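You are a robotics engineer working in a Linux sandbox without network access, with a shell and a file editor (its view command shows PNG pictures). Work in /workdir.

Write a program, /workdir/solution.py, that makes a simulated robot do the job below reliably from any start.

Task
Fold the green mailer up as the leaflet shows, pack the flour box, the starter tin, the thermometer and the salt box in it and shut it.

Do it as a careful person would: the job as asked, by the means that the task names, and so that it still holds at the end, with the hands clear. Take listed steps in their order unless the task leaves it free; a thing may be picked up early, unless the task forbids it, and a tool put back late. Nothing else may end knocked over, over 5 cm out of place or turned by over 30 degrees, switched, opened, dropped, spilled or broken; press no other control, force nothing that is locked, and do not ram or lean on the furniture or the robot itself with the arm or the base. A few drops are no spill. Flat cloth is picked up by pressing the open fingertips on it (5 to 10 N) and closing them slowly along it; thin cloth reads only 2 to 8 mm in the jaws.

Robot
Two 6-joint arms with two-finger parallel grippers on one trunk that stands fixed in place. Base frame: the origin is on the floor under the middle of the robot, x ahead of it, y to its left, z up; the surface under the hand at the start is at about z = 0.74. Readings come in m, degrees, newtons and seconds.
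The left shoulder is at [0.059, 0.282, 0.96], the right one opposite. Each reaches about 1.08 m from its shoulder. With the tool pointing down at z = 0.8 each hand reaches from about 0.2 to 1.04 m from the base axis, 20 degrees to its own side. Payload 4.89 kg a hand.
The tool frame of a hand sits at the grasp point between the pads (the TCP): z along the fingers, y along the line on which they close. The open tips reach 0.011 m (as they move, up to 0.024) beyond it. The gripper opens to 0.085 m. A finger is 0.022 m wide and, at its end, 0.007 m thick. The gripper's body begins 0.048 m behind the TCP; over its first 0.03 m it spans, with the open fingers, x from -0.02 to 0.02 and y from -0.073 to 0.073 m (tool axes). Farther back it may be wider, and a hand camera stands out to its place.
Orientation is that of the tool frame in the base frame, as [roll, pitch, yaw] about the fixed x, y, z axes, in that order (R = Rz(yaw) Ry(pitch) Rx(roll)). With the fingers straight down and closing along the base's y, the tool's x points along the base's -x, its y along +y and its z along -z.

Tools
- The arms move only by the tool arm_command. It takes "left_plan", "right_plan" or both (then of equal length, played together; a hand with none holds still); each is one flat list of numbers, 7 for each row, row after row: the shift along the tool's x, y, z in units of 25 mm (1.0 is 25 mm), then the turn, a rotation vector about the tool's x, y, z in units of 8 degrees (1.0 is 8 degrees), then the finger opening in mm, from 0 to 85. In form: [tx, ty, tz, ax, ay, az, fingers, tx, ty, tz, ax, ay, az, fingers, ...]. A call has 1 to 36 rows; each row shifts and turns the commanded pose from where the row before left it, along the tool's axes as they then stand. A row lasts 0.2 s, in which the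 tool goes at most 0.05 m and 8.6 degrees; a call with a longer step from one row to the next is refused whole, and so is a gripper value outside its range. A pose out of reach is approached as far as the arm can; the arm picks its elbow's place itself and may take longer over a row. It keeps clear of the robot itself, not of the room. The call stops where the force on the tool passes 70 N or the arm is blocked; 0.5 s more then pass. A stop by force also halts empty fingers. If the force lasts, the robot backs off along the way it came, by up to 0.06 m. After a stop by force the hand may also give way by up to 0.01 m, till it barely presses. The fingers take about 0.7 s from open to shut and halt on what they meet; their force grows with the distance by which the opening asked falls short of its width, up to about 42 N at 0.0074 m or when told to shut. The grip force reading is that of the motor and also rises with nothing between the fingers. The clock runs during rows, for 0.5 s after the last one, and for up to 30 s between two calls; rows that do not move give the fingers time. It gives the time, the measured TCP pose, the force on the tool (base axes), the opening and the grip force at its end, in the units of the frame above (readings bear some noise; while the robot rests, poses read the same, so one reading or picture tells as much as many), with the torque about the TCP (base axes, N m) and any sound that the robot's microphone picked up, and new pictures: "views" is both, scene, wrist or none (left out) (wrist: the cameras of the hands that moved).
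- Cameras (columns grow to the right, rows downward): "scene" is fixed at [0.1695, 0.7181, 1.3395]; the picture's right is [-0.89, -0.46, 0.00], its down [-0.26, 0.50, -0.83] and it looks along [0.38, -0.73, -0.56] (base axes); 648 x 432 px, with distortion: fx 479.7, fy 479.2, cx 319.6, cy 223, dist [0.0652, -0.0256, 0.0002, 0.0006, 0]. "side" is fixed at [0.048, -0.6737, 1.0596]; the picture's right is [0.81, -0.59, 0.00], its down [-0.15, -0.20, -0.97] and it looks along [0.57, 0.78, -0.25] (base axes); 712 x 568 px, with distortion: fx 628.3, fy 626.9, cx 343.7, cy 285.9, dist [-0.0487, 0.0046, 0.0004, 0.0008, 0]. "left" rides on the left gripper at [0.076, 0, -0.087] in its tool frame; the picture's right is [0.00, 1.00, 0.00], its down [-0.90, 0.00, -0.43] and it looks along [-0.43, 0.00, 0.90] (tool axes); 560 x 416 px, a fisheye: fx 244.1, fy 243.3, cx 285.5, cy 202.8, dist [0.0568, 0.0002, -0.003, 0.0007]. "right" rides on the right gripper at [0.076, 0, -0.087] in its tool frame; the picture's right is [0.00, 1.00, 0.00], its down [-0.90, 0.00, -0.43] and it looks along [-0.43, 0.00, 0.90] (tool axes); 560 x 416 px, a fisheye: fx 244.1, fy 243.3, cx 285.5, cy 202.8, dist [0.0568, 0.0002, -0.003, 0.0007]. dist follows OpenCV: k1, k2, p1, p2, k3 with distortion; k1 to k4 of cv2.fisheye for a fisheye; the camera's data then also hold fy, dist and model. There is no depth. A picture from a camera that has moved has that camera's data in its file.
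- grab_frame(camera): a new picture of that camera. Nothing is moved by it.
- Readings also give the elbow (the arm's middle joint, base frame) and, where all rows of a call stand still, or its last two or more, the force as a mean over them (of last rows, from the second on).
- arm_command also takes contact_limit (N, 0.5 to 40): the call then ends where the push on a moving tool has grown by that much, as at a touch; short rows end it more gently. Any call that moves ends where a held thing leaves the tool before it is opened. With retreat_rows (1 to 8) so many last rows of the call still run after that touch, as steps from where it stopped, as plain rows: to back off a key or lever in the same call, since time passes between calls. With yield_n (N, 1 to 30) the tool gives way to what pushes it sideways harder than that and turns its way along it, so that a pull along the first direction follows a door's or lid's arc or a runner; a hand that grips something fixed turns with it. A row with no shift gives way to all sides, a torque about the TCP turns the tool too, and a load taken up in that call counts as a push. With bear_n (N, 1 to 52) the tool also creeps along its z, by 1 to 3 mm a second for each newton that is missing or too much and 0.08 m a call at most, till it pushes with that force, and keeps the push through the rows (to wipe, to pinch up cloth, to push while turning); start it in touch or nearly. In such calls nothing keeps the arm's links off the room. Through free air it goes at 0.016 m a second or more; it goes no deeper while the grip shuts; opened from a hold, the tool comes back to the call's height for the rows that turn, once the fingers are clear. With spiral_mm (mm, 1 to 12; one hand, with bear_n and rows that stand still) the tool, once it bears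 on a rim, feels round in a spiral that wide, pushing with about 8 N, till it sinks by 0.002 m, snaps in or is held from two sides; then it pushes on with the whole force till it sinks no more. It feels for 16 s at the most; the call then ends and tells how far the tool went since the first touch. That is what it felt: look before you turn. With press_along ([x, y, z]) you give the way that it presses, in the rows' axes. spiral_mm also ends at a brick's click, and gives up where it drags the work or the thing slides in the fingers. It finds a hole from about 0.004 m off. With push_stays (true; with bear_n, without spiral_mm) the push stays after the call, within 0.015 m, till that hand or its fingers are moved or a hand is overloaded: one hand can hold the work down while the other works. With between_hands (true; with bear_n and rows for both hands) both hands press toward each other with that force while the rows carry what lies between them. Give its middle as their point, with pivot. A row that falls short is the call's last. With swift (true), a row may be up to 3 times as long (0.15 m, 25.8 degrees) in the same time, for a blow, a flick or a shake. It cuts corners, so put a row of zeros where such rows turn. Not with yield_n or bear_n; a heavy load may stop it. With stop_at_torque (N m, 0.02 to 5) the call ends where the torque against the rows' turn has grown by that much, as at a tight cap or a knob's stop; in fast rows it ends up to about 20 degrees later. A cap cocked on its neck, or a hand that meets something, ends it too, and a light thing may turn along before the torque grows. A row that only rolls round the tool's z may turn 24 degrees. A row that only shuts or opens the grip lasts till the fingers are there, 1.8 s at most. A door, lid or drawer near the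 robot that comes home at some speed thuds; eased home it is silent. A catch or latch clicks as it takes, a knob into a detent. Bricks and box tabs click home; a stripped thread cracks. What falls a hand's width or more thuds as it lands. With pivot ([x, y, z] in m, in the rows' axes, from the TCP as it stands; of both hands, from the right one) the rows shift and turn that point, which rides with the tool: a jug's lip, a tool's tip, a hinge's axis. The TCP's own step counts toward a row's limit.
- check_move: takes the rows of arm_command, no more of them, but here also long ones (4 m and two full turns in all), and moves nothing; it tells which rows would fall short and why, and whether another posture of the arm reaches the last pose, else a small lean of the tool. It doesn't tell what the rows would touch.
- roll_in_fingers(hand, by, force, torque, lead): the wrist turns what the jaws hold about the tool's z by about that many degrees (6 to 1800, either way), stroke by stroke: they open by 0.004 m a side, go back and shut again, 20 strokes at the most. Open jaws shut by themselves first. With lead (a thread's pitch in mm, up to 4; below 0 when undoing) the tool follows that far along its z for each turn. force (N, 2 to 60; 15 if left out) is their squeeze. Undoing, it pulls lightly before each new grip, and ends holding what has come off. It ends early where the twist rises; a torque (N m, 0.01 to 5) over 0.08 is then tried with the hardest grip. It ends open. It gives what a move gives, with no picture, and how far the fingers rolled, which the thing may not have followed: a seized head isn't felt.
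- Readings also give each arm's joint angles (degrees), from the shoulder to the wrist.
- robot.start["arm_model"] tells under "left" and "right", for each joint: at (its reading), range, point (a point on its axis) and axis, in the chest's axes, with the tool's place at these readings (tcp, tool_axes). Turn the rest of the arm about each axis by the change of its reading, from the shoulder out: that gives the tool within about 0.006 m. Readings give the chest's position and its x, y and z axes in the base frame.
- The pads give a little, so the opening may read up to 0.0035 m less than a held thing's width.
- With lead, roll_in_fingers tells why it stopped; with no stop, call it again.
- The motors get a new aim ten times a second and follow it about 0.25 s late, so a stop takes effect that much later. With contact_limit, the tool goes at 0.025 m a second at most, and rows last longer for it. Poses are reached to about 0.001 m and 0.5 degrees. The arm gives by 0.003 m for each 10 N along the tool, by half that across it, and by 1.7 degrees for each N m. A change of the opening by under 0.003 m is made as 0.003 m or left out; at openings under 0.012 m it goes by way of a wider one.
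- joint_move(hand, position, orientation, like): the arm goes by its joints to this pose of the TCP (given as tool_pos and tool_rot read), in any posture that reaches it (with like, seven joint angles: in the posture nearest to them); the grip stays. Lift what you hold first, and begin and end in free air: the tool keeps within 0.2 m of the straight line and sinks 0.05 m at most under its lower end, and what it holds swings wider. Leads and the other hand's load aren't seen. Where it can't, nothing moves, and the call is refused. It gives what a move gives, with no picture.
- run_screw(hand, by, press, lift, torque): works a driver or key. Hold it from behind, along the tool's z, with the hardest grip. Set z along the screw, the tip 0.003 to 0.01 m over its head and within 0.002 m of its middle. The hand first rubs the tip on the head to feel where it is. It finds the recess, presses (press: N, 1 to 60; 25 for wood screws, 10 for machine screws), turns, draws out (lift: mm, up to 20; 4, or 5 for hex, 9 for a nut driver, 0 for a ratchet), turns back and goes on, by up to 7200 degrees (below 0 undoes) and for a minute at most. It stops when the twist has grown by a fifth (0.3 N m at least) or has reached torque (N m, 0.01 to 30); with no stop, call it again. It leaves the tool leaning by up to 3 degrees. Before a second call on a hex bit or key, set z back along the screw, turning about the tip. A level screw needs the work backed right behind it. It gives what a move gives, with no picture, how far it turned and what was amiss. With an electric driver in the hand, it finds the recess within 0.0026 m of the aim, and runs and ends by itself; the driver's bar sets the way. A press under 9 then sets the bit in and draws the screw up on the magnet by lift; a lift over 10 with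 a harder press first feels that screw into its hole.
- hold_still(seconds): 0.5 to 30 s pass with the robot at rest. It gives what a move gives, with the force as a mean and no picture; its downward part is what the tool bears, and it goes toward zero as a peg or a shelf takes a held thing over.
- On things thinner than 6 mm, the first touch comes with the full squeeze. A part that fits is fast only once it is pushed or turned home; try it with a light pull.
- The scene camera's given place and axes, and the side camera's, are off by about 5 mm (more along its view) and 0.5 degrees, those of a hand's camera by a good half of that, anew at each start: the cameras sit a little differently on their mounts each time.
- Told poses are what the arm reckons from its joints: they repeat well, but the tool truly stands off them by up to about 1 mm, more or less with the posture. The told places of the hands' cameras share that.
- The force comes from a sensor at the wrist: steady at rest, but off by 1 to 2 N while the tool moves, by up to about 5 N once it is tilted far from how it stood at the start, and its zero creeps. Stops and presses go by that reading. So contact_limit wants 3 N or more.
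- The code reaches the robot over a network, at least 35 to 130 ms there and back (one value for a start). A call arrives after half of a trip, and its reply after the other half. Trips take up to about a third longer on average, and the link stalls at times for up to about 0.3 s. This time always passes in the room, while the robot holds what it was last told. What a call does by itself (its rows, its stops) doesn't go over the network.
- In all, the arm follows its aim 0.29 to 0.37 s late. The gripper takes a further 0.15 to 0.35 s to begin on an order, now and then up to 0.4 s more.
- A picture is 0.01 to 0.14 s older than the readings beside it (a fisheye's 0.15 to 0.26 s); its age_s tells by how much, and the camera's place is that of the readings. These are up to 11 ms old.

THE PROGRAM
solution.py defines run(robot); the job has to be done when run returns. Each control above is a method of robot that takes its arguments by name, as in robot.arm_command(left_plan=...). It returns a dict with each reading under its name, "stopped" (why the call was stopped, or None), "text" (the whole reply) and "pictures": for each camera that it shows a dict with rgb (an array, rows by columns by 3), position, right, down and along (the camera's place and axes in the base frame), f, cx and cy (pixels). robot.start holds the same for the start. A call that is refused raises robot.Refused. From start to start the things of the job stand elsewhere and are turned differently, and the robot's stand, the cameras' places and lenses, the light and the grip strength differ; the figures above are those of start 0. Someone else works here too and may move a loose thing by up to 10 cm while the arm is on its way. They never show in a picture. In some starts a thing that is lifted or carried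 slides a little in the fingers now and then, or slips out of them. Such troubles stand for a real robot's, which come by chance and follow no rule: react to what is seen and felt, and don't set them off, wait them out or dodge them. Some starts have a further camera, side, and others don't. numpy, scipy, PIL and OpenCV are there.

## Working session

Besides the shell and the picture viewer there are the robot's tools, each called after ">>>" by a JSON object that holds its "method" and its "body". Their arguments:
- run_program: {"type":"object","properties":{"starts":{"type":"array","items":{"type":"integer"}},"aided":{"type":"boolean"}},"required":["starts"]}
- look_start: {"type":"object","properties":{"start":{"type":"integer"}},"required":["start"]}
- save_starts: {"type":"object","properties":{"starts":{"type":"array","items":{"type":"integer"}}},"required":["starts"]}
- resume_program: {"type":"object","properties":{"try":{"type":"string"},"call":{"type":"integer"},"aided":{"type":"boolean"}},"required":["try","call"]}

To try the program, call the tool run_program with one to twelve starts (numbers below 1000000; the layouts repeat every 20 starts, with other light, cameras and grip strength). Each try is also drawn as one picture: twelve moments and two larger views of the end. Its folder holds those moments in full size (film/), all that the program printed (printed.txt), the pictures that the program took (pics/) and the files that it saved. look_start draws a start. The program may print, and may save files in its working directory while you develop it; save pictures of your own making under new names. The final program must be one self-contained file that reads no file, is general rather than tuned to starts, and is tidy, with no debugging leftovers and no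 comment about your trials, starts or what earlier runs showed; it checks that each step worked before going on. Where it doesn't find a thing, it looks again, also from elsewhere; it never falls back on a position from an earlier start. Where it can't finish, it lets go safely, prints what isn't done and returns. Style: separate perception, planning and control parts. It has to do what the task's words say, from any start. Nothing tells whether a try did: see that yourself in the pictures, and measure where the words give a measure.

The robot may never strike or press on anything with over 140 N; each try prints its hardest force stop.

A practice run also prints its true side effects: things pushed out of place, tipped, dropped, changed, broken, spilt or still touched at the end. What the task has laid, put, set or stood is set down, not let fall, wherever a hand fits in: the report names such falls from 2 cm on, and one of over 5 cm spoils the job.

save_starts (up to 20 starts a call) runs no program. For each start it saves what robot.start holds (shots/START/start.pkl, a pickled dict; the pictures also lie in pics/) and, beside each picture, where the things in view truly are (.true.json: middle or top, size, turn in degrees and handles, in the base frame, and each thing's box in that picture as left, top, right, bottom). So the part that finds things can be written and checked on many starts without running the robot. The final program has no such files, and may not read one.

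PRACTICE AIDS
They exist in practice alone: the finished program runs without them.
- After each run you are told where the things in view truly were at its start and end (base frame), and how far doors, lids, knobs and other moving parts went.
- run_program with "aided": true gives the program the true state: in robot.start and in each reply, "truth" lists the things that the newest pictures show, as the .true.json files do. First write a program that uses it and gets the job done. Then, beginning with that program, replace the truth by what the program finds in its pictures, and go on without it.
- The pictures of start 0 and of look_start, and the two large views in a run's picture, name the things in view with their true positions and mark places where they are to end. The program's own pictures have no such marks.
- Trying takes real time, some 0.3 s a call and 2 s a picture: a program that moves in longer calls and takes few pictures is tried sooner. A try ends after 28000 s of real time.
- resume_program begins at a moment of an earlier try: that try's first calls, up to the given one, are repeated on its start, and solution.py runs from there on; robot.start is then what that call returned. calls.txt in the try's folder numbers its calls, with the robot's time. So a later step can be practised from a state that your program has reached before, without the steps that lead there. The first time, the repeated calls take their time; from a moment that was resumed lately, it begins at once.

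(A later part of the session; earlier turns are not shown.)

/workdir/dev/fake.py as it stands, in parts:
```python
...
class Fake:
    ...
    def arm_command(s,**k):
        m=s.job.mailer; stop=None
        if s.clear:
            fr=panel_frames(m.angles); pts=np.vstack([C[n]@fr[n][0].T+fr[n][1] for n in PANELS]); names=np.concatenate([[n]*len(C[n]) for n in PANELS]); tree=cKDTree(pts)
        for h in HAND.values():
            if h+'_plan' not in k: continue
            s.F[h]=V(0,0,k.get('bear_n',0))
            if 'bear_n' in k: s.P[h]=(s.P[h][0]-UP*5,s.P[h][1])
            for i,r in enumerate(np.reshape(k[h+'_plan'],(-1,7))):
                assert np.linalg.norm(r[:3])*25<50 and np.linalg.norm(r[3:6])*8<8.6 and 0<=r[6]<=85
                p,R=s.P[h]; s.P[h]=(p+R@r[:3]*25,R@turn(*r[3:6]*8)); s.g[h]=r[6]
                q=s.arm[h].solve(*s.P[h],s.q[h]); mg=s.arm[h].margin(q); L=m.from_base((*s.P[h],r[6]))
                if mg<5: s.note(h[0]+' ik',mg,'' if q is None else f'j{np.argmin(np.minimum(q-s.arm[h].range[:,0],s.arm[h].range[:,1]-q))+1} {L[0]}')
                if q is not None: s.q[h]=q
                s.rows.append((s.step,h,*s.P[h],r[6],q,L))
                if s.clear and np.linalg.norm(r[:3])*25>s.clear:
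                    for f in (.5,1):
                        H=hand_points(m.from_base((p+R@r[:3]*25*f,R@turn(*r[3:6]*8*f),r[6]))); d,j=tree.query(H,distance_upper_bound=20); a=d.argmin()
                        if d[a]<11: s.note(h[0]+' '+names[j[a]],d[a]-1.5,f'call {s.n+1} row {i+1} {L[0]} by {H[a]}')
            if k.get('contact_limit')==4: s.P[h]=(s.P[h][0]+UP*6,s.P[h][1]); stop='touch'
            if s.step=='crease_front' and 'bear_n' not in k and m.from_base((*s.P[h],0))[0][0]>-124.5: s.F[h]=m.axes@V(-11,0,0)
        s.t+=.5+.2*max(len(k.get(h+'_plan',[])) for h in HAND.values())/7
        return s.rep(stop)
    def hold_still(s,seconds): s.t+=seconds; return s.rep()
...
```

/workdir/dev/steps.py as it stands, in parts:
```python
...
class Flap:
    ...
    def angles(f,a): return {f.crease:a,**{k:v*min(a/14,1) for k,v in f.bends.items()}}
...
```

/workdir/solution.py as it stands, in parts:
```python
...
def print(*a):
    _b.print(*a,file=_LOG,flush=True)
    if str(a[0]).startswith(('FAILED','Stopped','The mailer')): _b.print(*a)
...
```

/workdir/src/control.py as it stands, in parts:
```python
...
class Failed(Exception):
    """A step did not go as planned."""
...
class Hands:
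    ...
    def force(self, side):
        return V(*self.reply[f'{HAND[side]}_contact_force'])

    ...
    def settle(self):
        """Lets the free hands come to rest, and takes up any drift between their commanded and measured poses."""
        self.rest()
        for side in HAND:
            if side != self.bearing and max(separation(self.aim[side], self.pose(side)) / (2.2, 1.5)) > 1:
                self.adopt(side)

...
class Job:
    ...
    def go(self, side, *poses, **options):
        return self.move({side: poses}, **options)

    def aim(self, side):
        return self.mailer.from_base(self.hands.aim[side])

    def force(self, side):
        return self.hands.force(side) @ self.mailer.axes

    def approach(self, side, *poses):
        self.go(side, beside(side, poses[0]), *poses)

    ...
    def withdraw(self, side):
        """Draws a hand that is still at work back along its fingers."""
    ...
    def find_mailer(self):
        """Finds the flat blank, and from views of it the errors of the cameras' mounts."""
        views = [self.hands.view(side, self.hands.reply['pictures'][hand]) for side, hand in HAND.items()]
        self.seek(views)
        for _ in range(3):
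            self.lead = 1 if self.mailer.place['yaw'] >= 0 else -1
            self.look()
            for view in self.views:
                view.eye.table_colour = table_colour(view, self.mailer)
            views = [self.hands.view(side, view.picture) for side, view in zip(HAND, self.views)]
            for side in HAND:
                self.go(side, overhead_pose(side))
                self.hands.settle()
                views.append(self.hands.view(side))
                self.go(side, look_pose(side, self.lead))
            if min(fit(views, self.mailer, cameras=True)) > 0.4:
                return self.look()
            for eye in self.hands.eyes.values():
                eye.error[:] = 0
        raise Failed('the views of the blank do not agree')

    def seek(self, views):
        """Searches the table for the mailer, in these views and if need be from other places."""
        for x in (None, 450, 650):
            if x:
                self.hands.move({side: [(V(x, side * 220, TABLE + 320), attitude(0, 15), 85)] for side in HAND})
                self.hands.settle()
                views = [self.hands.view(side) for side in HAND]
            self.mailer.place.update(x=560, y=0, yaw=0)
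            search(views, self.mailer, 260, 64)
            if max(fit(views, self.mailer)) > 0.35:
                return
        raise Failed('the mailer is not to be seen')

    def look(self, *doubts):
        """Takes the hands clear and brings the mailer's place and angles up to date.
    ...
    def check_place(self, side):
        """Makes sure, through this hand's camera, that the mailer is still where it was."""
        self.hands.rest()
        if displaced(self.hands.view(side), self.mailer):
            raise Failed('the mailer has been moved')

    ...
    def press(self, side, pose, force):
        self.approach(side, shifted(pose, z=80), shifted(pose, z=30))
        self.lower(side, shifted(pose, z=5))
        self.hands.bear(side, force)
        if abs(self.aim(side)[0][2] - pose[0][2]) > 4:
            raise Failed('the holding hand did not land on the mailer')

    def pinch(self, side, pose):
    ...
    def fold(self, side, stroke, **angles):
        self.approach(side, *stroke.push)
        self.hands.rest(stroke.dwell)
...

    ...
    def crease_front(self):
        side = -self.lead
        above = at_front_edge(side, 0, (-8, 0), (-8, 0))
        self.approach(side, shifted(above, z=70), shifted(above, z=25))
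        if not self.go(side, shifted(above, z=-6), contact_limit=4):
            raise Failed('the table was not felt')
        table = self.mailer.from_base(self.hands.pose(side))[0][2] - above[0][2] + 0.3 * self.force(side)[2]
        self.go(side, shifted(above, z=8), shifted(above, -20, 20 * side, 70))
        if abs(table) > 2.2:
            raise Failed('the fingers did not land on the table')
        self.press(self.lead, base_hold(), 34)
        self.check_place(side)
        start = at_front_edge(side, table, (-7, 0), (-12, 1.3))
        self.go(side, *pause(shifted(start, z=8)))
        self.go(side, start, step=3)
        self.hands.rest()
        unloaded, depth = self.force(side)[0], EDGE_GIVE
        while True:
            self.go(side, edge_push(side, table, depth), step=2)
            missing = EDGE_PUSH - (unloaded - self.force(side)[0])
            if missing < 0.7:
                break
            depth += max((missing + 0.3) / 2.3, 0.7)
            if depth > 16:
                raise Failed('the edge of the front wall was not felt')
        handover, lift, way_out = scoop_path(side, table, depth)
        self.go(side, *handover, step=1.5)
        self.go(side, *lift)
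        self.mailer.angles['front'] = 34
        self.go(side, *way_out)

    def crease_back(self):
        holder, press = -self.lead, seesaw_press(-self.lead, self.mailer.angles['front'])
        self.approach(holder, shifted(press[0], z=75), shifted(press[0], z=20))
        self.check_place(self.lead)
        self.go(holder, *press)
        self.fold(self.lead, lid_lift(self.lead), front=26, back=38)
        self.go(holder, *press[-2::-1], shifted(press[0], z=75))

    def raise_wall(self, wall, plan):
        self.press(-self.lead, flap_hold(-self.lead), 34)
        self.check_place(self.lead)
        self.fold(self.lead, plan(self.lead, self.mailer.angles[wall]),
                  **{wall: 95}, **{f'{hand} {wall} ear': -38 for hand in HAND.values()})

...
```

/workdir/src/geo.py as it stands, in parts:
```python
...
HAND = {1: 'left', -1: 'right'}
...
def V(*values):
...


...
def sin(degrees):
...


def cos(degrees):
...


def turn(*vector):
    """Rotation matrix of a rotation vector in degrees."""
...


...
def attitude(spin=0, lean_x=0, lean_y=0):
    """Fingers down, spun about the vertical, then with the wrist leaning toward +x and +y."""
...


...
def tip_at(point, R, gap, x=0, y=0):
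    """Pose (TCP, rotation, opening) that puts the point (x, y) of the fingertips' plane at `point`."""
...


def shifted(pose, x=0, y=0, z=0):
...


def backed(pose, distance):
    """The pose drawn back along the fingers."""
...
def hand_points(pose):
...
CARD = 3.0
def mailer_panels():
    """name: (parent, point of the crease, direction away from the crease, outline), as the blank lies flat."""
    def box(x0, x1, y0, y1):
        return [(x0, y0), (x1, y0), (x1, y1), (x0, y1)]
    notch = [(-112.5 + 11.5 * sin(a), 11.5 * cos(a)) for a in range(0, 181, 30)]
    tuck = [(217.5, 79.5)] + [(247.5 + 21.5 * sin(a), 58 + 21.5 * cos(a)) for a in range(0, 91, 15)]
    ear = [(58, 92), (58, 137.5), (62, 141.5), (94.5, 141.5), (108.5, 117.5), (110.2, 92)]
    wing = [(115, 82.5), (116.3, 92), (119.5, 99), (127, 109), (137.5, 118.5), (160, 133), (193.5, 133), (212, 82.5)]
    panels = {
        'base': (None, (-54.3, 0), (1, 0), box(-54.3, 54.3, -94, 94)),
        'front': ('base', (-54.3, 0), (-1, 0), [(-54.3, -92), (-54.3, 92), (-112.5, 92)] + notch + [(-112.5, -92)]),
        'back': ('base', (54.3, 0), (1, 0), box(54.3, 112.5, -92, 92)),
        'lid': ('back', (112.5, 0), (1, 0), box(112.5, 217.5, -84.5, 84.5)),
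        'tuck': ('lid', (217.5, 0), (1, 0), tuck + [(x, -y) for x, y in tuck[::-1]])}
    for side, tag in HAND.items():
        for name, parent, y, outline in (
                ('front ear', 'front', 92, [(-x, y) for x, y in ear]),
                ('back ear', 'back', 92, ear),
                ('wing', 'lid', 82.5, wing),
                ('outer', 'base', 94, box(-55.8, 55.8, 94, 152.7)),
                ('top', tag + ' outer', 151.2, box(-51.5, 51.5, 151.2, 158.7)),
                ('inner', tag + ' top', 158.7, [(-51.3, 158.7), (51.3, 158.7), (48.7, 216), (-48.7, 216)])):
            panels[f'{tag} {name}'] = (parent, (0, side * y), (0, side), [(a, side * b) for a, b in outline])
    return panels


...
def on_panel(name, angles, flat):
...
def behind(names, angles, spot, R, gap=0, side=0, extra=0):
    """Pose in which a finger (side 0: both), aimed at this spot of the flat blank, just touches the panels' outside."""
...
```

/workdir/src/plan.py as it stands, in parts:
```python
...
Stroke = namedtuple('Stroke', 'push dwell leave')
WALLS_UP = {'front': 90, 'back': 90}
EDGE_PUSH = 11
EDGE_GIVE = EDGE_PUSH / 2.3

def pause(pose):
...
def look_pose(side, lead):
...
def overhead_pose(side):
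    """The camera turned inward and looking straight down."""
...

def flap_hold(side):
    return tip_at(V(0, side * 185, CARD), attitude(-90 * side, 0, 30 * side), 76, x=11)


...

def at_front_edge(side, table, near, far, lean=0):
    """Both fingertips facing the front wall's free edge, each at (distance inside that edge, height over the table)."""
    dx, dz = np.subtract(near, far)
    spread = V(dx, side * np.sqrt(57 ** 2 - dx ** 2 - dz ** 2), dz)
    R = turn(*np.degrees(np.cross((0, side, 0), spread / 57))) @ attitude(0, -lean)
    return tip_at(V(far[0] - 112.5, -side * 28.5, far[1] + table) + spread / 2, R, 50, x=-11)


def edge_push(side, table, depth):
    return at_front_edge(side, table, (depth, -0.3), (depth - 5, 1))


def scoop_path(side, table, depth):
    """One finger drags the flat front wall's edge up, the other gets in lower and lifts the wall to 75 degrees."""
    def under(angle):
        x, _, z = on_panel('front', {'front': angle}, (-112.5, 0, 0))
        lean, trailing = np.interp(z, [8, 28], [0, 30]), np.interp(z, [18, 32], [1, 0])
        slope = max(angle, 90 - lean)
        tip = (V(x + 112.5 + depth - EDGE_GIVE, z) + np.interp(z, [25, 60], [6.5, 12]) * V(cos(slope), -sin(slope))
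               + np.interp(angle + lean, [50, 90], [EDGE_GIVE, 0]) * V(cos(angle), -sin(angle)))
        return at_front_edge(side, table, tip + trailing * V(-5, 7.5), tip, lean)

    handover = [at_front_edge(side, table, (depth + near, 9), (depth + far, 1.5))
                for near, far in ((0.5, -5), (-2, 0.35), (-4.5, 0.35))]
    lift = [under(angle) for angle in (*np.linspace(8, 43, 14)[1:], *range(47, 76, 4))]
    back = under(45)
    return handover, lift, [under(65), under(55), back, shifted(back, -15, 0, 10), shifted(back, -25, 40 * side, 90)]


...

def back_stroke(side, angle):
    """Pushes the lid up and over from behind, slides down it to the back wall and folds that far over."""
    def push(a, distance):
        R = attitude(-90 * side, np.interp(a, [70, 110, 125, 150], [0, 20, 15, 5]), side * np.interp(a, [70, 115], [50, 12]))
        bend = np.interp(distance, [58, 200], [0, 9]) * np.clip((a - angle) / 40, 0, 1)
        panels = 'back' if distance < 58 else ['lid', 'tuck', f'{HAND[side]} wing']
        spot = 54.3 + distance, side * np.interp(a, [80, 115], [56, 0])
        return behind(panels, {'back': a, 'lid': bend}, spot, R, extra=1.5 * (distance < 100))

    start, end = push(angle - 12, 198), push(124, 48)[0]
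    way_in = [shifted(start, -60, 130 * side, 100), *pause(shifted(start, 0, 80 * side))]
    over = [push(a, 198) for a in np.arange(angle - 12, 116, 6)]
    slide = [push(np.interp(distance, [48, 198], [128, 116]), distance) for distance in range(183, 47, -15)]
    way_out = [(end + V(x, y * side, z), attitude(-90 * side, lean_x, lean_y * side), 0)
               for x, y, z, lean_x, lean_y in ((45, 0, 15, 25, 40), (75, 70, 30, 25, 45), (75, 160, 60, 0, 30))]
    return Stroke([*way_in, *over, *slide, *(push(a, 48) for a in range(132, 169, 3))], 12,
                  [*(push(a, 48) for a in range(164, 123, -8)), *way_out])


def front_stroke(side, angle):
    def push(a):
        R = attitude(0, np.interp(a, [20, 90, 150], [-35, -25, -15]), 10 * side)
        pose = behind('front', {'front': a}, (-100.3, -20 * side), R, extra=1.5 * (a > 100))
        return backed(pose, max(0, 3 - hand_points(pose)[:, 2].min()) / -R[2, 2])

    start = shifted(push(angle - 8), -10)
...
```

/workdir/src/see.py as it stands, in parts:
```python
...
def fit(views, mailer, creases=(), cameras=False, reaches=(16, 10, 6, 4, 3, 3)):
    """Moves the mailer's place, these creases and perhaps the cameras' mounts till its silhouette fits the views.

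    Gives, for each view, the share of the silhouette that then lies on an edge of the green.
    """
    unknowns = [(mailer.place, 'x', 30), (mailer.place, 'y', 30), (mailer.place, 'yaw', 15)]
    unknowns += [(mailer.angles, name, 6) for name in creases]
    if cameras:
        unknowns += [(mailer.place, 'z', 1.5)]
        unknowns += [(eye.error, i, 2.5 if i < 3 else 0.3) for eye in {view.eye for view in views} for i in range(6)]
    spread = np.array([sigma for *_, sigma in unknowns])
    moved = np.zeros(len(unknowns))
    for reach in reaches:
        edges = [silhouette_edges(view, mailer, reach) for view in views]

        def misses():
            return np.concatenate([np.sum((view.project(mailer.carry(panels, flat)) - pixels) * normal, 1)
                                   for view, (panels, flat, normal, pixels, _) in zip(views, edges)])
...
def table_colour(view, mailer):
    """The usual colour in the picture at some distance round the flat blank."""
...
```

View /workdir/tmp/a.png

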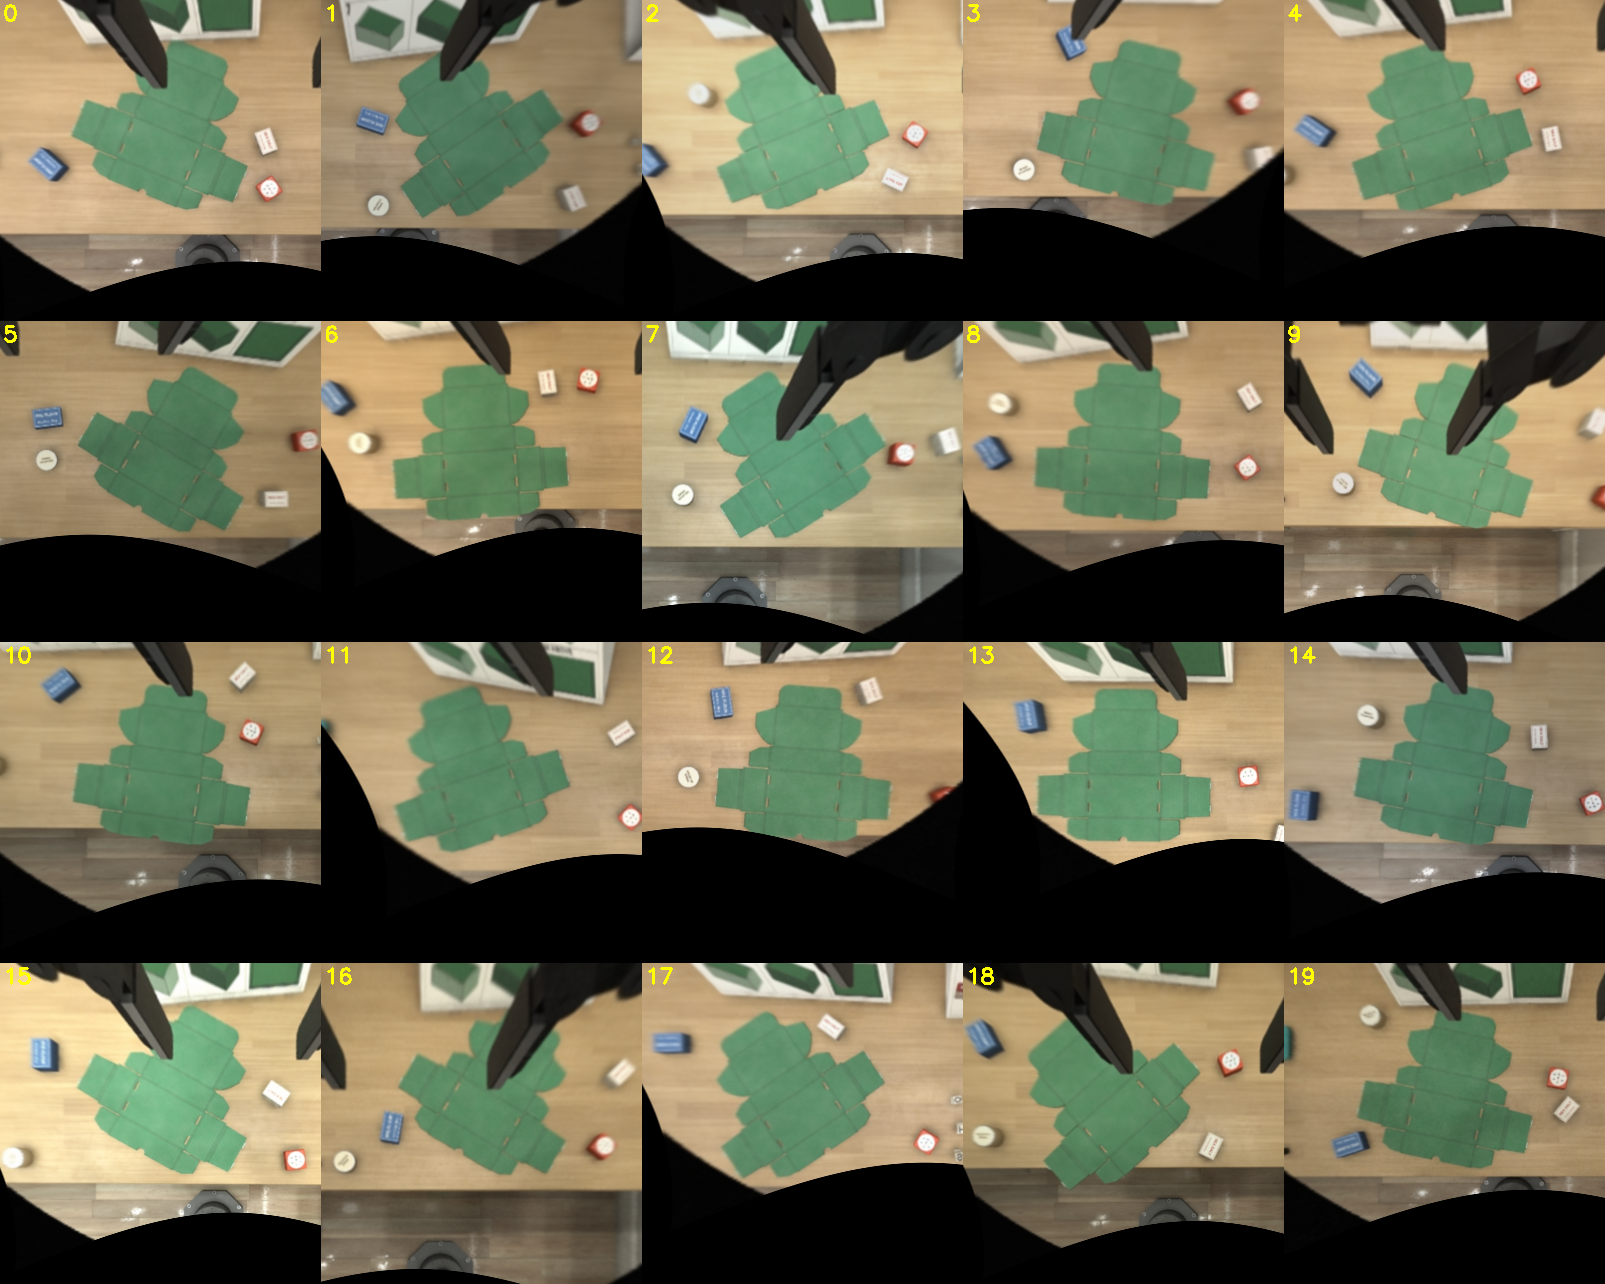

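```bash
cd /workdir; ls runs/037_start16/film; sed -n 36,60p runs/037_start16/calls.txt | cut -c1-200; python3 dev/sheet.py 037_start16 3 640 'film/0[3-8]*'
```

```text
00_0s.png
01_13s.png
02_27s.png
03_46s.png
04_61s.png
05_79s.png
06_94s.png
07_112s.png
08_127s.png
09_154s.png
10_178s.png
11_196s.png
36 62.1 s hold_still
37 62.2 s grab_frame
38 62.3 s grab_frame
39 67.1 s arm_command
40 68.2 s hold_still
41 68.3 s grab_frame
42 71.0 s arm_command
43 78.9 s arm_command
44 81.4 s arm_command
45 83.0 s hold_still
46 85.3 s arm_command
47 88.3 s arm_command
48 93.9 s arm_command
49 95.0 s hold_still
50 95.0 s grab_frame
51 95.2 s grab_frame
52 100.1 s arm_command
53 101.2 s hold_still
54 101.3 s grab_frame
55 104.0 s arm_command
56 111.9 s arm_command
57 114.5 s arm_command
58 116.0 s hold_still
59 118.3 s arm_command
60 121.2 s arm_command
```

View /workdir/tmp/a.png

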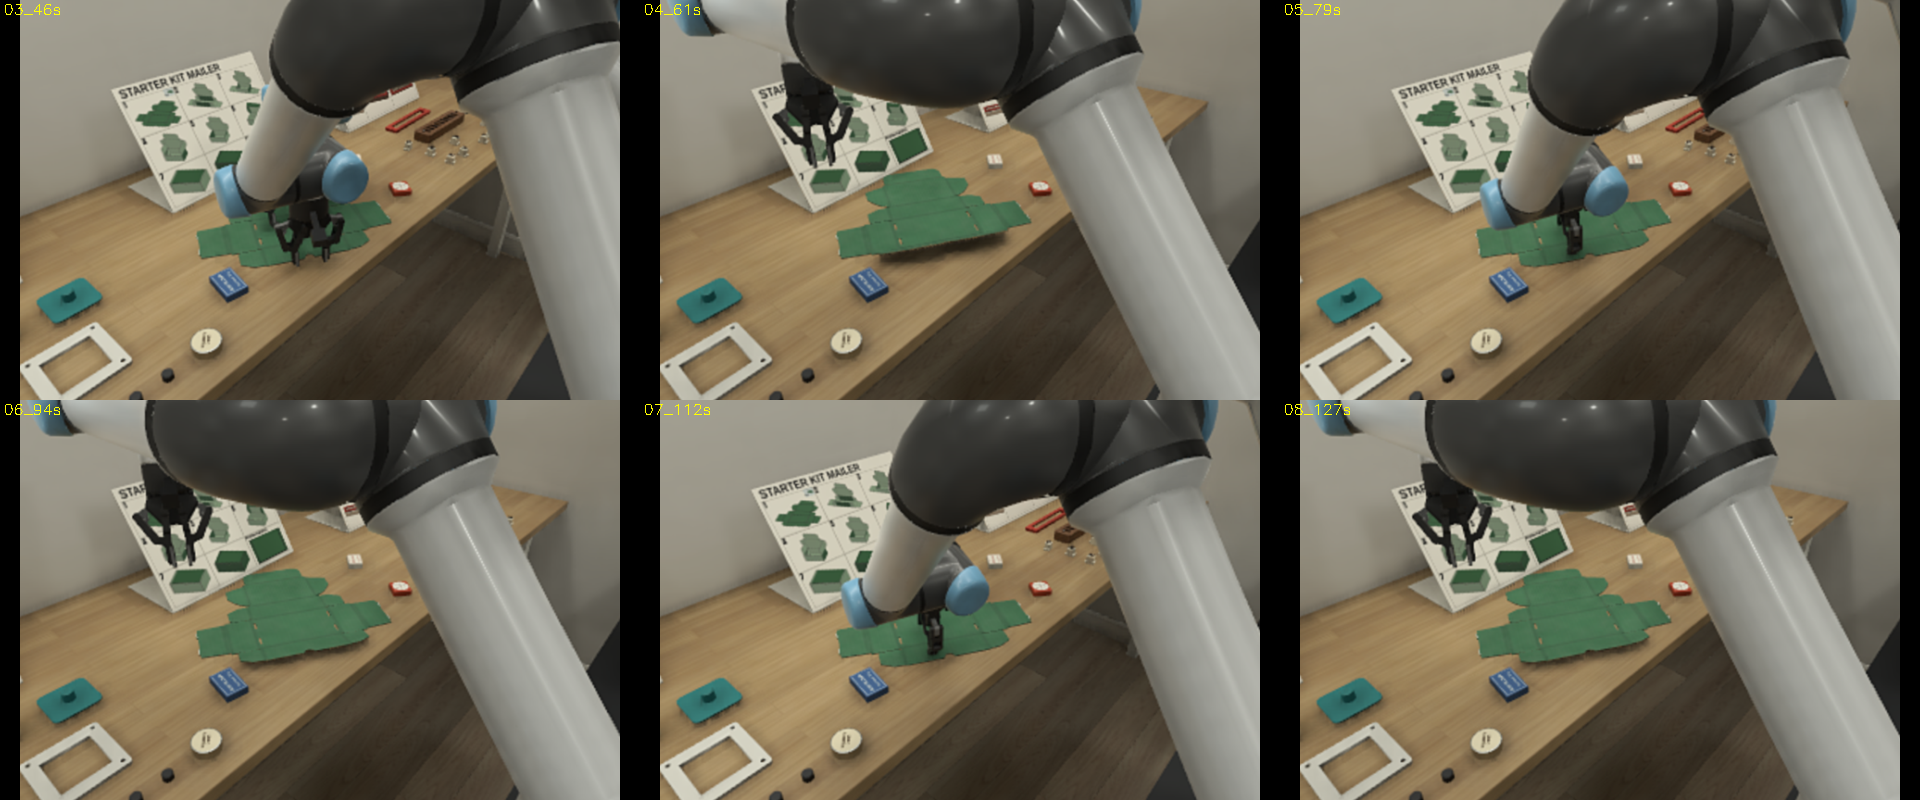

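```bash
cd /workdir; cat mk; cat > dev/peek.py <<'E'
def run(robot):
    robot.hold_still(seconds=0.5)
    T={}
    for c in ('scene','side','left','right'):
        try: r=robot.grab_frame(camera=c)
        except Exception as e: print(c,e); continue
        for t in r.get('truth') or []: T[t['name']]=t
    for n,t in T.items():
        if 'mailer' in n: print(n,{k:v for k,v in t.items() if k in('centre','tilt','now','yaw')})
    print(r['text'])
E
cp dev/peek.py solution.py
```

```text
#!/bin/bash
# ./mk : final program;  ./mk dev [extra.py] : with the logging shim
cd /workdir
cat src/geo.py src/see.py src/plan.py src/control.py > solution.py
if [ "$1" = dev ]; then cat dev/shim.py ${2:-/dev/null} >> solution.py; fi
python3 -m py_compile solution.py && rm -rf __pycache__
```

>>> {"method": "resume_program", "body": {"try": "037_start16", "call": 42, "aided": true}}

```text
start 16: the program ran to its end; ended at 73 s after 5 calls; force stops 0; side effects: starter kit front is still touched; picture: runs/038_start16/film.png
truly, at the start (base frame, m): green mailer middle [0.692, -0.007, 0.741], turned -121.0 degrees; flour box middle [0.653, 0.217, 0.748], turned -10.0 degrees; green mailer inside top [0.696, -0.009, 0.743], turned -121.0 degrees; starter tin middle [0.57, 0.33, 0.749], turned 137.0 degrees; thermometer middle [0.606, -0.296, 0.748], turned 50.0 degrees; salt box middle [0.783, -0.337, 0.748], turned -45.0 degrees; green mailer right inner wall middle [0.597, -0.167, 0.741], turned to 0.0 degrees (shut 90.0, open 0.0); green mailer right wall top middle [0.614, -0.14, 0.741], turned to 0.0 degrees (shut 90.0, open 0.0); green mailer right outer wall middle [0.63, -0.112, 0.741], turned to -0.0 degrees (shut 90.0, open 0.0); green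 mailer right front ear middle [0.564, -0.063, 0.741], turned to -0.0 degrees (shut 90.0, open 0.0); green mailer right back ear middle [0.705, -0.146, 0.741], turned to 0.0 degrees (shut 90.0, open 0.0); green mailer left front ear middle [0.68, 0.133, 0.741], turned to -0.0 degrees (shut 90.0, open 0.0); green mailer front wall middle [0.621, 0.035, 0.741], turned to 0.0 degrees (shut 90.0, open 0.0); green mailer right lid wing middle [0.782, -0.179, 0.741], turned to 0.0 degrees (shut 90.0, open 0.0); green mailer left outer wall middle [0.754, 0.099, 0.741], turned to -0.0 degrees (shut 90.0, open 0.0); green mailer back wall middle [0.764, -0.049, 0.741], turned to -0.0 degrees (shut 90.0, open 0.0)
truly, at the end (base frame, m): green mailer middle [0.695, -0.008, 0.743], turned -121.0 degrees; flour box middle [0.653, 0.217, 0.748], turned -10.0 degrees; green mailer inside top [0.699, -0.01, 0.745], turned -121.0 degrees; starter tin middle [0.57, 0.33, 0.749], turned 137.0 degrees; thermometer middle [0.606, -0.296, 0.748], turned 50.0 degrees; salt box middle [0.783, -0.337, 0.748], turned -45.0 degrees; green mailer front wall middle [0.624, 0.035, 0.741], turned to 2.0 degrees (shut 90.0, open 0.0); green mailer left front ear middle [0.683, 0.132, 0.742], turned to 0.1 degrees (shut 90.0, open 0.0); green mailer left outer wall middle [0.758, 0.097, 0.743], turned to 0.2 degrees (shut 90.0, open 0.0); green mailer left wall top middle [0.775, 0.125, 0.744], turned to -0.0 degrees (shut 90.0, open 0.0); green mailer back wall middle [0.767, -0.05, 0.745], turned to -2.0 degrees (shut 90.0, open 0.0); green mailer right front ear middle [0.567, -0.064, 0.742], turned to 0.0 degrees (shut 90.0, open 0.0); green mailer left back ear middle [0.823, 0.048, 0.745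], turned to 0.2 degrees (shut 90.0, open 0.0); green mailer left inner wall middle [0.791, 0.153, 0.744], turned to -0.0 degrees (shut 90.0, open 0.0); green mailer right outer wall middle [0.632, -0.113, 0.743], turned to 0.3 degrees (shut 90.0, open 0.0); green mailer right wall top middle [0.616, -0.141, 0.744], turned to -0.0 degrees (shut 90.0, open 0.0)
truly, parts that move: green mailer right inner wall turns from 90 (shut) to 0 (open) degrees: 0 at the start, 0 to 0 on the way, -0 at the end; green mailer right wall top turns from 90 (shut) to 0 (open) degrees: 0 at the start, 0 to 0 on the way, -0 at the end; green mailer right outer wall turns from 90 (shut) to 0 (open) degrees: -0 at the start, -0 to 0.3 on the way, 0.3 at the end; green mailer right front ear turns from 90 (shut) to 0 (open) degrees: -0 at the start, -0 to -0 on the way, 0 at the end; green mailer right back ear turns from 90 (shut) to 0 (open) degrees: 0 at the start, 0 to 0 on the way, 0 at the end; green mailer left front ear turns from 90 (shut) to 0 (open) degrees: -0 at the start, -0 to 0.1 on the way, 0.1 at the end; green mailer front wall turns from 90 (shut) to 0 (open) degrees: 0 at the start, 0 to 72 on the way, 2 at the end; green mailer right lid wing turns from 90 (shut) to 0 (open) degrees: 0 at the start, 0 to 0 on the way, -0 at the end
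green mailer {'centre': [0.695, -0.008, 0.743], 'yaw': -121.0, 'tilt': 2}
green mailer inside {'yaw': -121.0}
green mailer front wall {'centre': [0.624, 0.035, 0.741], 'now': 2.0}
green mailer left front ear {'centre': [0.683, 0.132, 0.742], 'now': 0.1}
green mailer left outer wall {'centre': [0.758, 0.097, 0.743], 'now': 0.2}
green mailer left wall top {'centre': [0.775, 0.125, 0.744], 'now': -0.0}
green mailer back wall {'centre': [0.767, -0.05, 0.745], 'now': -2.0}
green mailer right front ear {'centre': [0.567, -0.064, 0.742], 'now': 0.0}
green mailer left back ear {'centre': [0.823, 0.048, 0.745], 'now': 0.2}
green mailer left inner wall {'centre': [0.791, 0.153, 0.744], 'now': -0.0}
green mailer right outer wall {'centre': [0.632, -0.113, 0.743], 'now': 0.3}
green mailer right wall top {'centre': [0.616, -0.141, 0.744], 'now': -0.0}
taken
```

```bash
cd /workdir
python3 - <<'E'
import re
def sub(f,a,b):
    s=open(f).read(); assert s.count(a)==1,(f,a,s.count(a)); open(f,'w').write(s.replace(a,b))
def cut(f,a,b,new):
    s=open(f).read(); i=s.index(a); j=s.index(b,i); open(f,'w').write(s[:i]+new+s[j:])
sub('src/geo.py',"'base': (None, (-54.3, 0), (1, 0),","'base': (None, (54.3, 0), (-1, 0),")
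sub('src/see.py',"        unknowns += [(mailer.place, 'z', 1.5)]\n","")
f='src/plan.py'
cut(f,'def at_front_edge','def back_stroke','''def at_front_edge(side, near, far, lean=0):
    """Both fingertips facing the front wall's free edge, each at (distance inside that edge, height over the table)."""
    dx, dz = np.subtract(near, far)
    spread = V(dx, side * np.sqrt(57 ** 2 - dx ** 2 - dz ** 2), dz)
    R = turn(*np.degrees(np.cross((0, side, 0), spread / 57))) @ attitude(0, -lean)
    return tip_at(V(far[0] - 112.5, -side * 28.5, far[1]) + spread / 2, R, 50, x=-11)


def edge_push(side, depth):
    return at_front_edge(side, (depth, -0.3), (depth - 5, 1))


def scoop_path(side, depth):
    """One finger drags the flat front wall's edge up, the other gets in lower and lifts the wall to 75 degrees."""
    def under(angle):
        x, _, z = on_panel('front', {'front': angle}, (-112.5, 0, 0))
        lean, trailing = np.interp(z, [8, 28], [0, 30]), np.interp(z, [18, 32], [1, 0])
        slope = max(angle, 90 - lean)
        tip = (V(x + 112.5 + depth - EDGE_GIVE, z) + np.interp(z, [25, 60], [6.5, 12]) * V(cos(slope), -sin(slope))
               + np.interp(angle + lean, [50, 90], [EDGE_GIVE, 0]) * V(cos(angle), -sin(angle)))
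        return at_front_edge(side, tip + trailing * V(-5, 7.5), tip, lean)

    handover = [at_front_edge(side, (depth + near, 9), (depth + far, 1.5)) for near, far in ((0.5, -5), (-2, 0.35), (-4.5, 0.35))]
    lift = [under(angle) for angle in (*np.linspace(8, 43, 14)[1:], *range(47, 76, 4))]
    back = under(45)
    return handover, lift, [under(65), under(55), back, shifted(back, -15, 0, 10), shifted(back, -25, 40 * side, 90)]


def off_table(pose):
    return backed(pose, max(0, 3 - hand_points(pose)[:, 2].min()) / -pose[1][2, 2])


def base_stroke(side, front):
    """Stands the base up by its creased front wall, which creases the back wall while that is held down."""
    def push(a, bend=5):
        spot = np.interp(a, [0, 30], [-100, -68]), -20 * side
        return off_table(behind('front', {'base': a, 'front': front + bend}, spot, attitude(0, -35, 10 * side)))

    start = shifted(push(0, -8), -10)
    return Stroke([shifted(start, z=100), *pause(shifted(start, z=20)), *pause(start), *(push(a) for a in range(0, 93, 4))], 3,
                  [*(push(a) for a in range(84, 29, -6)), shifted(push(30), -30, 40 * side, 40)])


def base_down(side):
    """Tips the blank from its back wall on to its base again."""
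    path = [tip_at(on_panel('base', {'base': a}, (5, 30 * side, CARD + 1)), back_hold(side)[1], 0) for a in range(72, -1, -6)]
    return [shifted(path[0], 25, 0, 15), *path, *pause(path[-1]), shifted(path[-1], z=60)]


''')
sub(f,"def flap_hold(side):","def back_hold(side):\n    return tip_at(V(90, 30 * side, CARD), attitude(-90 * side, 25, 10 * side), 0, x=11, y=7 * side)\n\n\ndef flap_hold(side):")
sub(f,"""        pose = behind('front', {'front': a}, (-100.3, -20 * side), R, extra=1.5 * (a > 100))
        return backed(pose, max(0, 3 - hand_points(pose)[:, 2].min()) / -R[2, 2])
""","""        return off_table(behind('front', {'front': a}, (-100.3, -20 * side), R, extra=1.5 * (a > 100)))
""")
f='src/control.py'
cut(f,"        for _ in range(3):\n            self.lead = 1","    def seek",'''        for _ in range(3):
            self.lead = 1 if self.mailer.place['yaw'] >= 0 else -1
            self.look()
            felt_at = self.mailer.origin
            self.feel_height(-self.lead)
            self.look()
            for view in self.views:
                view.eye.table_colour = table_colour(view, self.mailer)
            views = [self.hands.view(side, view.picture) for side, view in zip(HAND, self.views)]
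            for side in HAND:
                self.go(side, overhead_pose(side))
                self.hands.settle()
                views.append(self.hands.view(side))
                self.go(side, look_pose(side, self.lead))
            if min(fit(views, self.mailer, cameras=True)) > 0.4 and np.linalg.norm(self.mailer.origin - felt_at) < 25:
                return self.look()
            for eye in self.hands.eyes.values():
                eye.error[:] = 0
        raise Failed('the views of the blank do not agree')

    def feel_height(self, side):
        """Learns the table's height by touching the flat blank."""
        pose = at_front_edge(side, (80, CARD), (80, CARD))
        self.approach(side, shifted(pose, z=70), shifted(pose, z=25))
        unloaded = self.force(side)[2]
        if not self.go(side, shifted(pose, z=-15), contact_limit=4):
            raise Failed('the blank was not felt')
        self.mailer.place['z'] += self.aim(side)[0][2] - pose[0][2] + (self.force(side)[2] - unloaded) / STIFFNESS

''')
sub(f,"""        if abs(self.aim(side)[0][2] - pose[0][2]) > 4:
            raise Failed('the holding hand did not land on the mailer')
""","")
cut(f,"        above = at_front_edge","        self.press(self.lead, base_hold","")
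sub(f,"""        start = at_front_edge(side, table, (-7, 0), (-12, 1.3))
        self.go(side, *pause(shifted(start, z=8)))
""","""        start = at_front_edge(side, (-7, 0), (-12, 1.3))
        self.go(side, shifted(start, -20, 20 * side, 70), *pause(shifted(start, z=8)))
""")
sub(f,"edge_push(side, table, depth)","edge_push(side, depth)")
sub(f,"scoop_path(side, table, depth)","scoop_path(side, depth)")
sub(f,"(missing + 0.3) / 2.3","(missing + 0.3) / STIFFNESS")
sub('src/plan.py',"EDGE_PUSH = 11\nEDGE_GIVE = EDGE_PUSH / 2.3","STIFFNESS = 2.3\nEDGE_PUSH = 11\nEDGE_GIVE = EDGE_PUSH / STIFFNESS")
cut(f,"    def crease_back","    def raise_wall",'''    def crease_back(self):
        holder = self.lead
        self.press(holder, back_hold(holder), 22)
        self.check_place(-holder)
        self.fold(-holder, base_stroke(-holder, self.mailer.angles['front']), base=45, back=45)
        self.withdraw(holder)
        self.hands.settle()
        self.mailer.angles['base'] = 0
        self.go(holder, *base_down(holder))

''')
E
cat > tmp/t.py <<'E'
exec(open('src/geo.py').read()+open('src/see.py').read()+open('src/plan.py').read())
np.set_printoptions(precision=1,suppress=True)
for s in (1,-1): print(hand_points(back_hold(s))[:,2].min(), hand_points(back_hold(s))[np.argmin(hand_points(back_hold(s))[:,2])])
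E
python3 tmp/t.py; sed -i "s/s.P\[h\]=(s.P\[h\]\[0\]+UP\*6/s.P[h]=(s.P[h][0]+UP*15/" dev/fake.py; python3 dev/fake.py 0 2>&1 | tail -60
```

```text
3.0 [90. 30.  3.]
3.0 [ 90. -30.   3.]
0 [0.557, -0.039] -22.0 (602,-19,-4) t=584 calls=265
1 [0.541, -0.031] 35.0 (556,-11,6) t=586 calls=265
     pack flour box clear 76 yaw -115 at [ 86. 245.   0.]
2 [0.611, -0.046] 23.0 (596,-6,0) t=585 calls=265
3 [0.565, 0.069] -14.0 (595,29,-0) t=582 calls=265
4 [0.588, 0.01] 18.0 (588,10,3) t=583 calls=265
5 [0.472, -0.103] -30.0 (577,-83,-5) t=587 calls=265
     raise_wall front r ik 2 j3 [ -40. -235.  190.]
6 [0.443, 0.016] 4.0 (548,36,4) t=582 calls=265
     pack salt box clear 4 yaw 5 at [ 100. -195.    0.]
7 [0.63, -0.059] 33.0 (585,-19,0) t=582 calls=265
8 [0.596, 0.07] -4.0 (596,70,-4) t=568 calls=258
9 [0.635, 0.044] -17.0 (605,-16,-0) t=583 calls=265
10 [0.537, -0.067] -8.0 (597,-7,-0) t=583 calls=265
11 [0.54, 0.008] 19.0 (600,8,0) t=586 calls=265
12 [0.458, 0.007] -4.0 (503,27,-0) t=583 calls=265
     fold_ears l ik 4 j3 [-120.  172.   94.]
     pack flour box clear 12 yaw 8 at [178. 184.   0.]
13 [0.477, 0.023] -1.0 (582,3,-0) t=583 calls=265
     pack salt box r ik 2 j3 [-210. -373.   28.]
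14 [0.577, 0.071] -10.0 (607,31,-0) t=582 calls=265
     pack salt box clear 10 yaw 3 at [ 106. -193.    0.]
15 [0.578, 0.039] -29.0 (593,39,-0) t=584 calls=265
16 [0.692, -0.007] -31.0 (677,-47,-10) t=583 calls=265
17 [0.584, -0.083] 34.0 (569,-3,6) t=587 calls=265
18 [0.577, -0.027] 42.0 (607,-7,0) t=583 calls=265
19 [0.503, 0.104] -12.0 (608,84,-2) t=583 calls=265
```

```bash
cd /workdir; python3 dev/fake.py 18 16 | head -40; ./mk dev
```

```text
16 [0.692, -0.007] -31.0 (677,-47,-10) t=583 calls=265
     crease_front r base 5 call 8 row 1 [ 6.  0. 23.] by [12. 50.  8.]
     crease_front l front 4 call 17 row 4 [-126.   -0.   55.] by [-98. -32.  37.]
     crease_back r back 5 call 23 row 1 [ 94. -23.  34.] by [ 90. -30.   8.]
     crease_back l front -1 call 26 row 22 [-114.  -16.   37.] by [-96.  -8.  29.]
     crease_back r tuck -1 call 33 row 1 [106. -37. 108.] by [195. -60. 143.]
     crease_back r lid 5 call 33 row 2 [ 77. -34.  86.] by [157. -56. 113.]
     raise_wall back l left inner 5 call 39 row 1 [ -0. 183.  26.] by [-39. 185.   8.]
     raise_wall back r tuck -1 call 42 row 28 [199. -75. 155.] by [195. -72. 141.]
     raise_wall front l left inner 5 call 52 row 1 [ -0. 183.  26.] by [ 41. 185.   8.]
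     raise_wall front r front 7 call 55 row 16 [-134.   14.   50.] by [-111.   11.   35.]
     slide_into_reach l front 6 call 69 row 1 [-54.  64.  80.] by [-41.  64.  60.]
     fold_ears r right wing 2 call 76 row 14 [126. -79.  45.] by [  46. -130.  128.]
     fold_ears l front 6 call 84 row 1 [-54.  64.  80.] by [-41.  64.  60.]
     fold_ears l left wing 2 call 91 row 14 [126.  79.  45.] by [ 71. 128. 124.]
     fold_ears l left back ear 4 call 91 row 16 [108. 101.  45.] by [ 95. 129.  40.]
     fold_ears r front 6 call 99 row 1 [-54. -64.  80.] by [-41. -64.  60.]
     right_back_wall r right wing 3 call 108 row 1 [  88. -112.  106.] by [  56. -134.  117.]
     right_back_wall l front 6 call 111 row 1 [-54.  64.  80.] by [-41.  64.  60.]
     roll_side_wall -1 r tuck 7 call 128 row 3 [ -2. -90. 106.] by [ 43. -75. 195.]
     roll_side_wall -1 l front 6 call 134 row 1 [-54.  64.  80.] by [-41.  64.  60.]
     roll_side_wall 1 l tuck 7 call 151 row 3 [ -2.  90. 106.] by [ 43.  75. 195.]
     roll_side_wall 1 r front 6 call 157 row 1 [-54. -64.  80.] by [-41. -64.  60.]
     pack flour box l base -1 call 171 row 1 [-5. 30. 28.] by [-11.   6.   1.]
     pack flour box l left inner 9 call 173 row 1 [-5. 30. 58.] by [-24.  77.  64.]
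     pack starter tin l left inner 5 call 188 row 1 [-5. 35. 43.] by [-24.  82.  64.]
     pack starter tin l tuck 9 call 190 row 3 [ -5.  35. 133.] by [ 40.  43. 208.]
     pack thermometer r base -1 call 204 row 1 [ -5. -29.  28.] by [-10. -10.   1.]
     pack thermometer r right top 9 call 206 row 1 [ -5. -29.  58.] by [-24. -77.  64.]
     pack salt box r right top 7 call 221 row 1 [ -6. -32.  43.] by [-25. -80.  64.]
     fold_wing -1 l front 6 call 227 row 2 [-54.  31.  68.] by [-41.  29.  59.]
     fold_wing 1 r front 6 call 238 row 2 [-54. -31.  68.] by [-41. -29.  59.]
     shut_lid l left outer 5 call 249 row 1 [-17. 106.  85.] by [ 6. 99. 64.]
```

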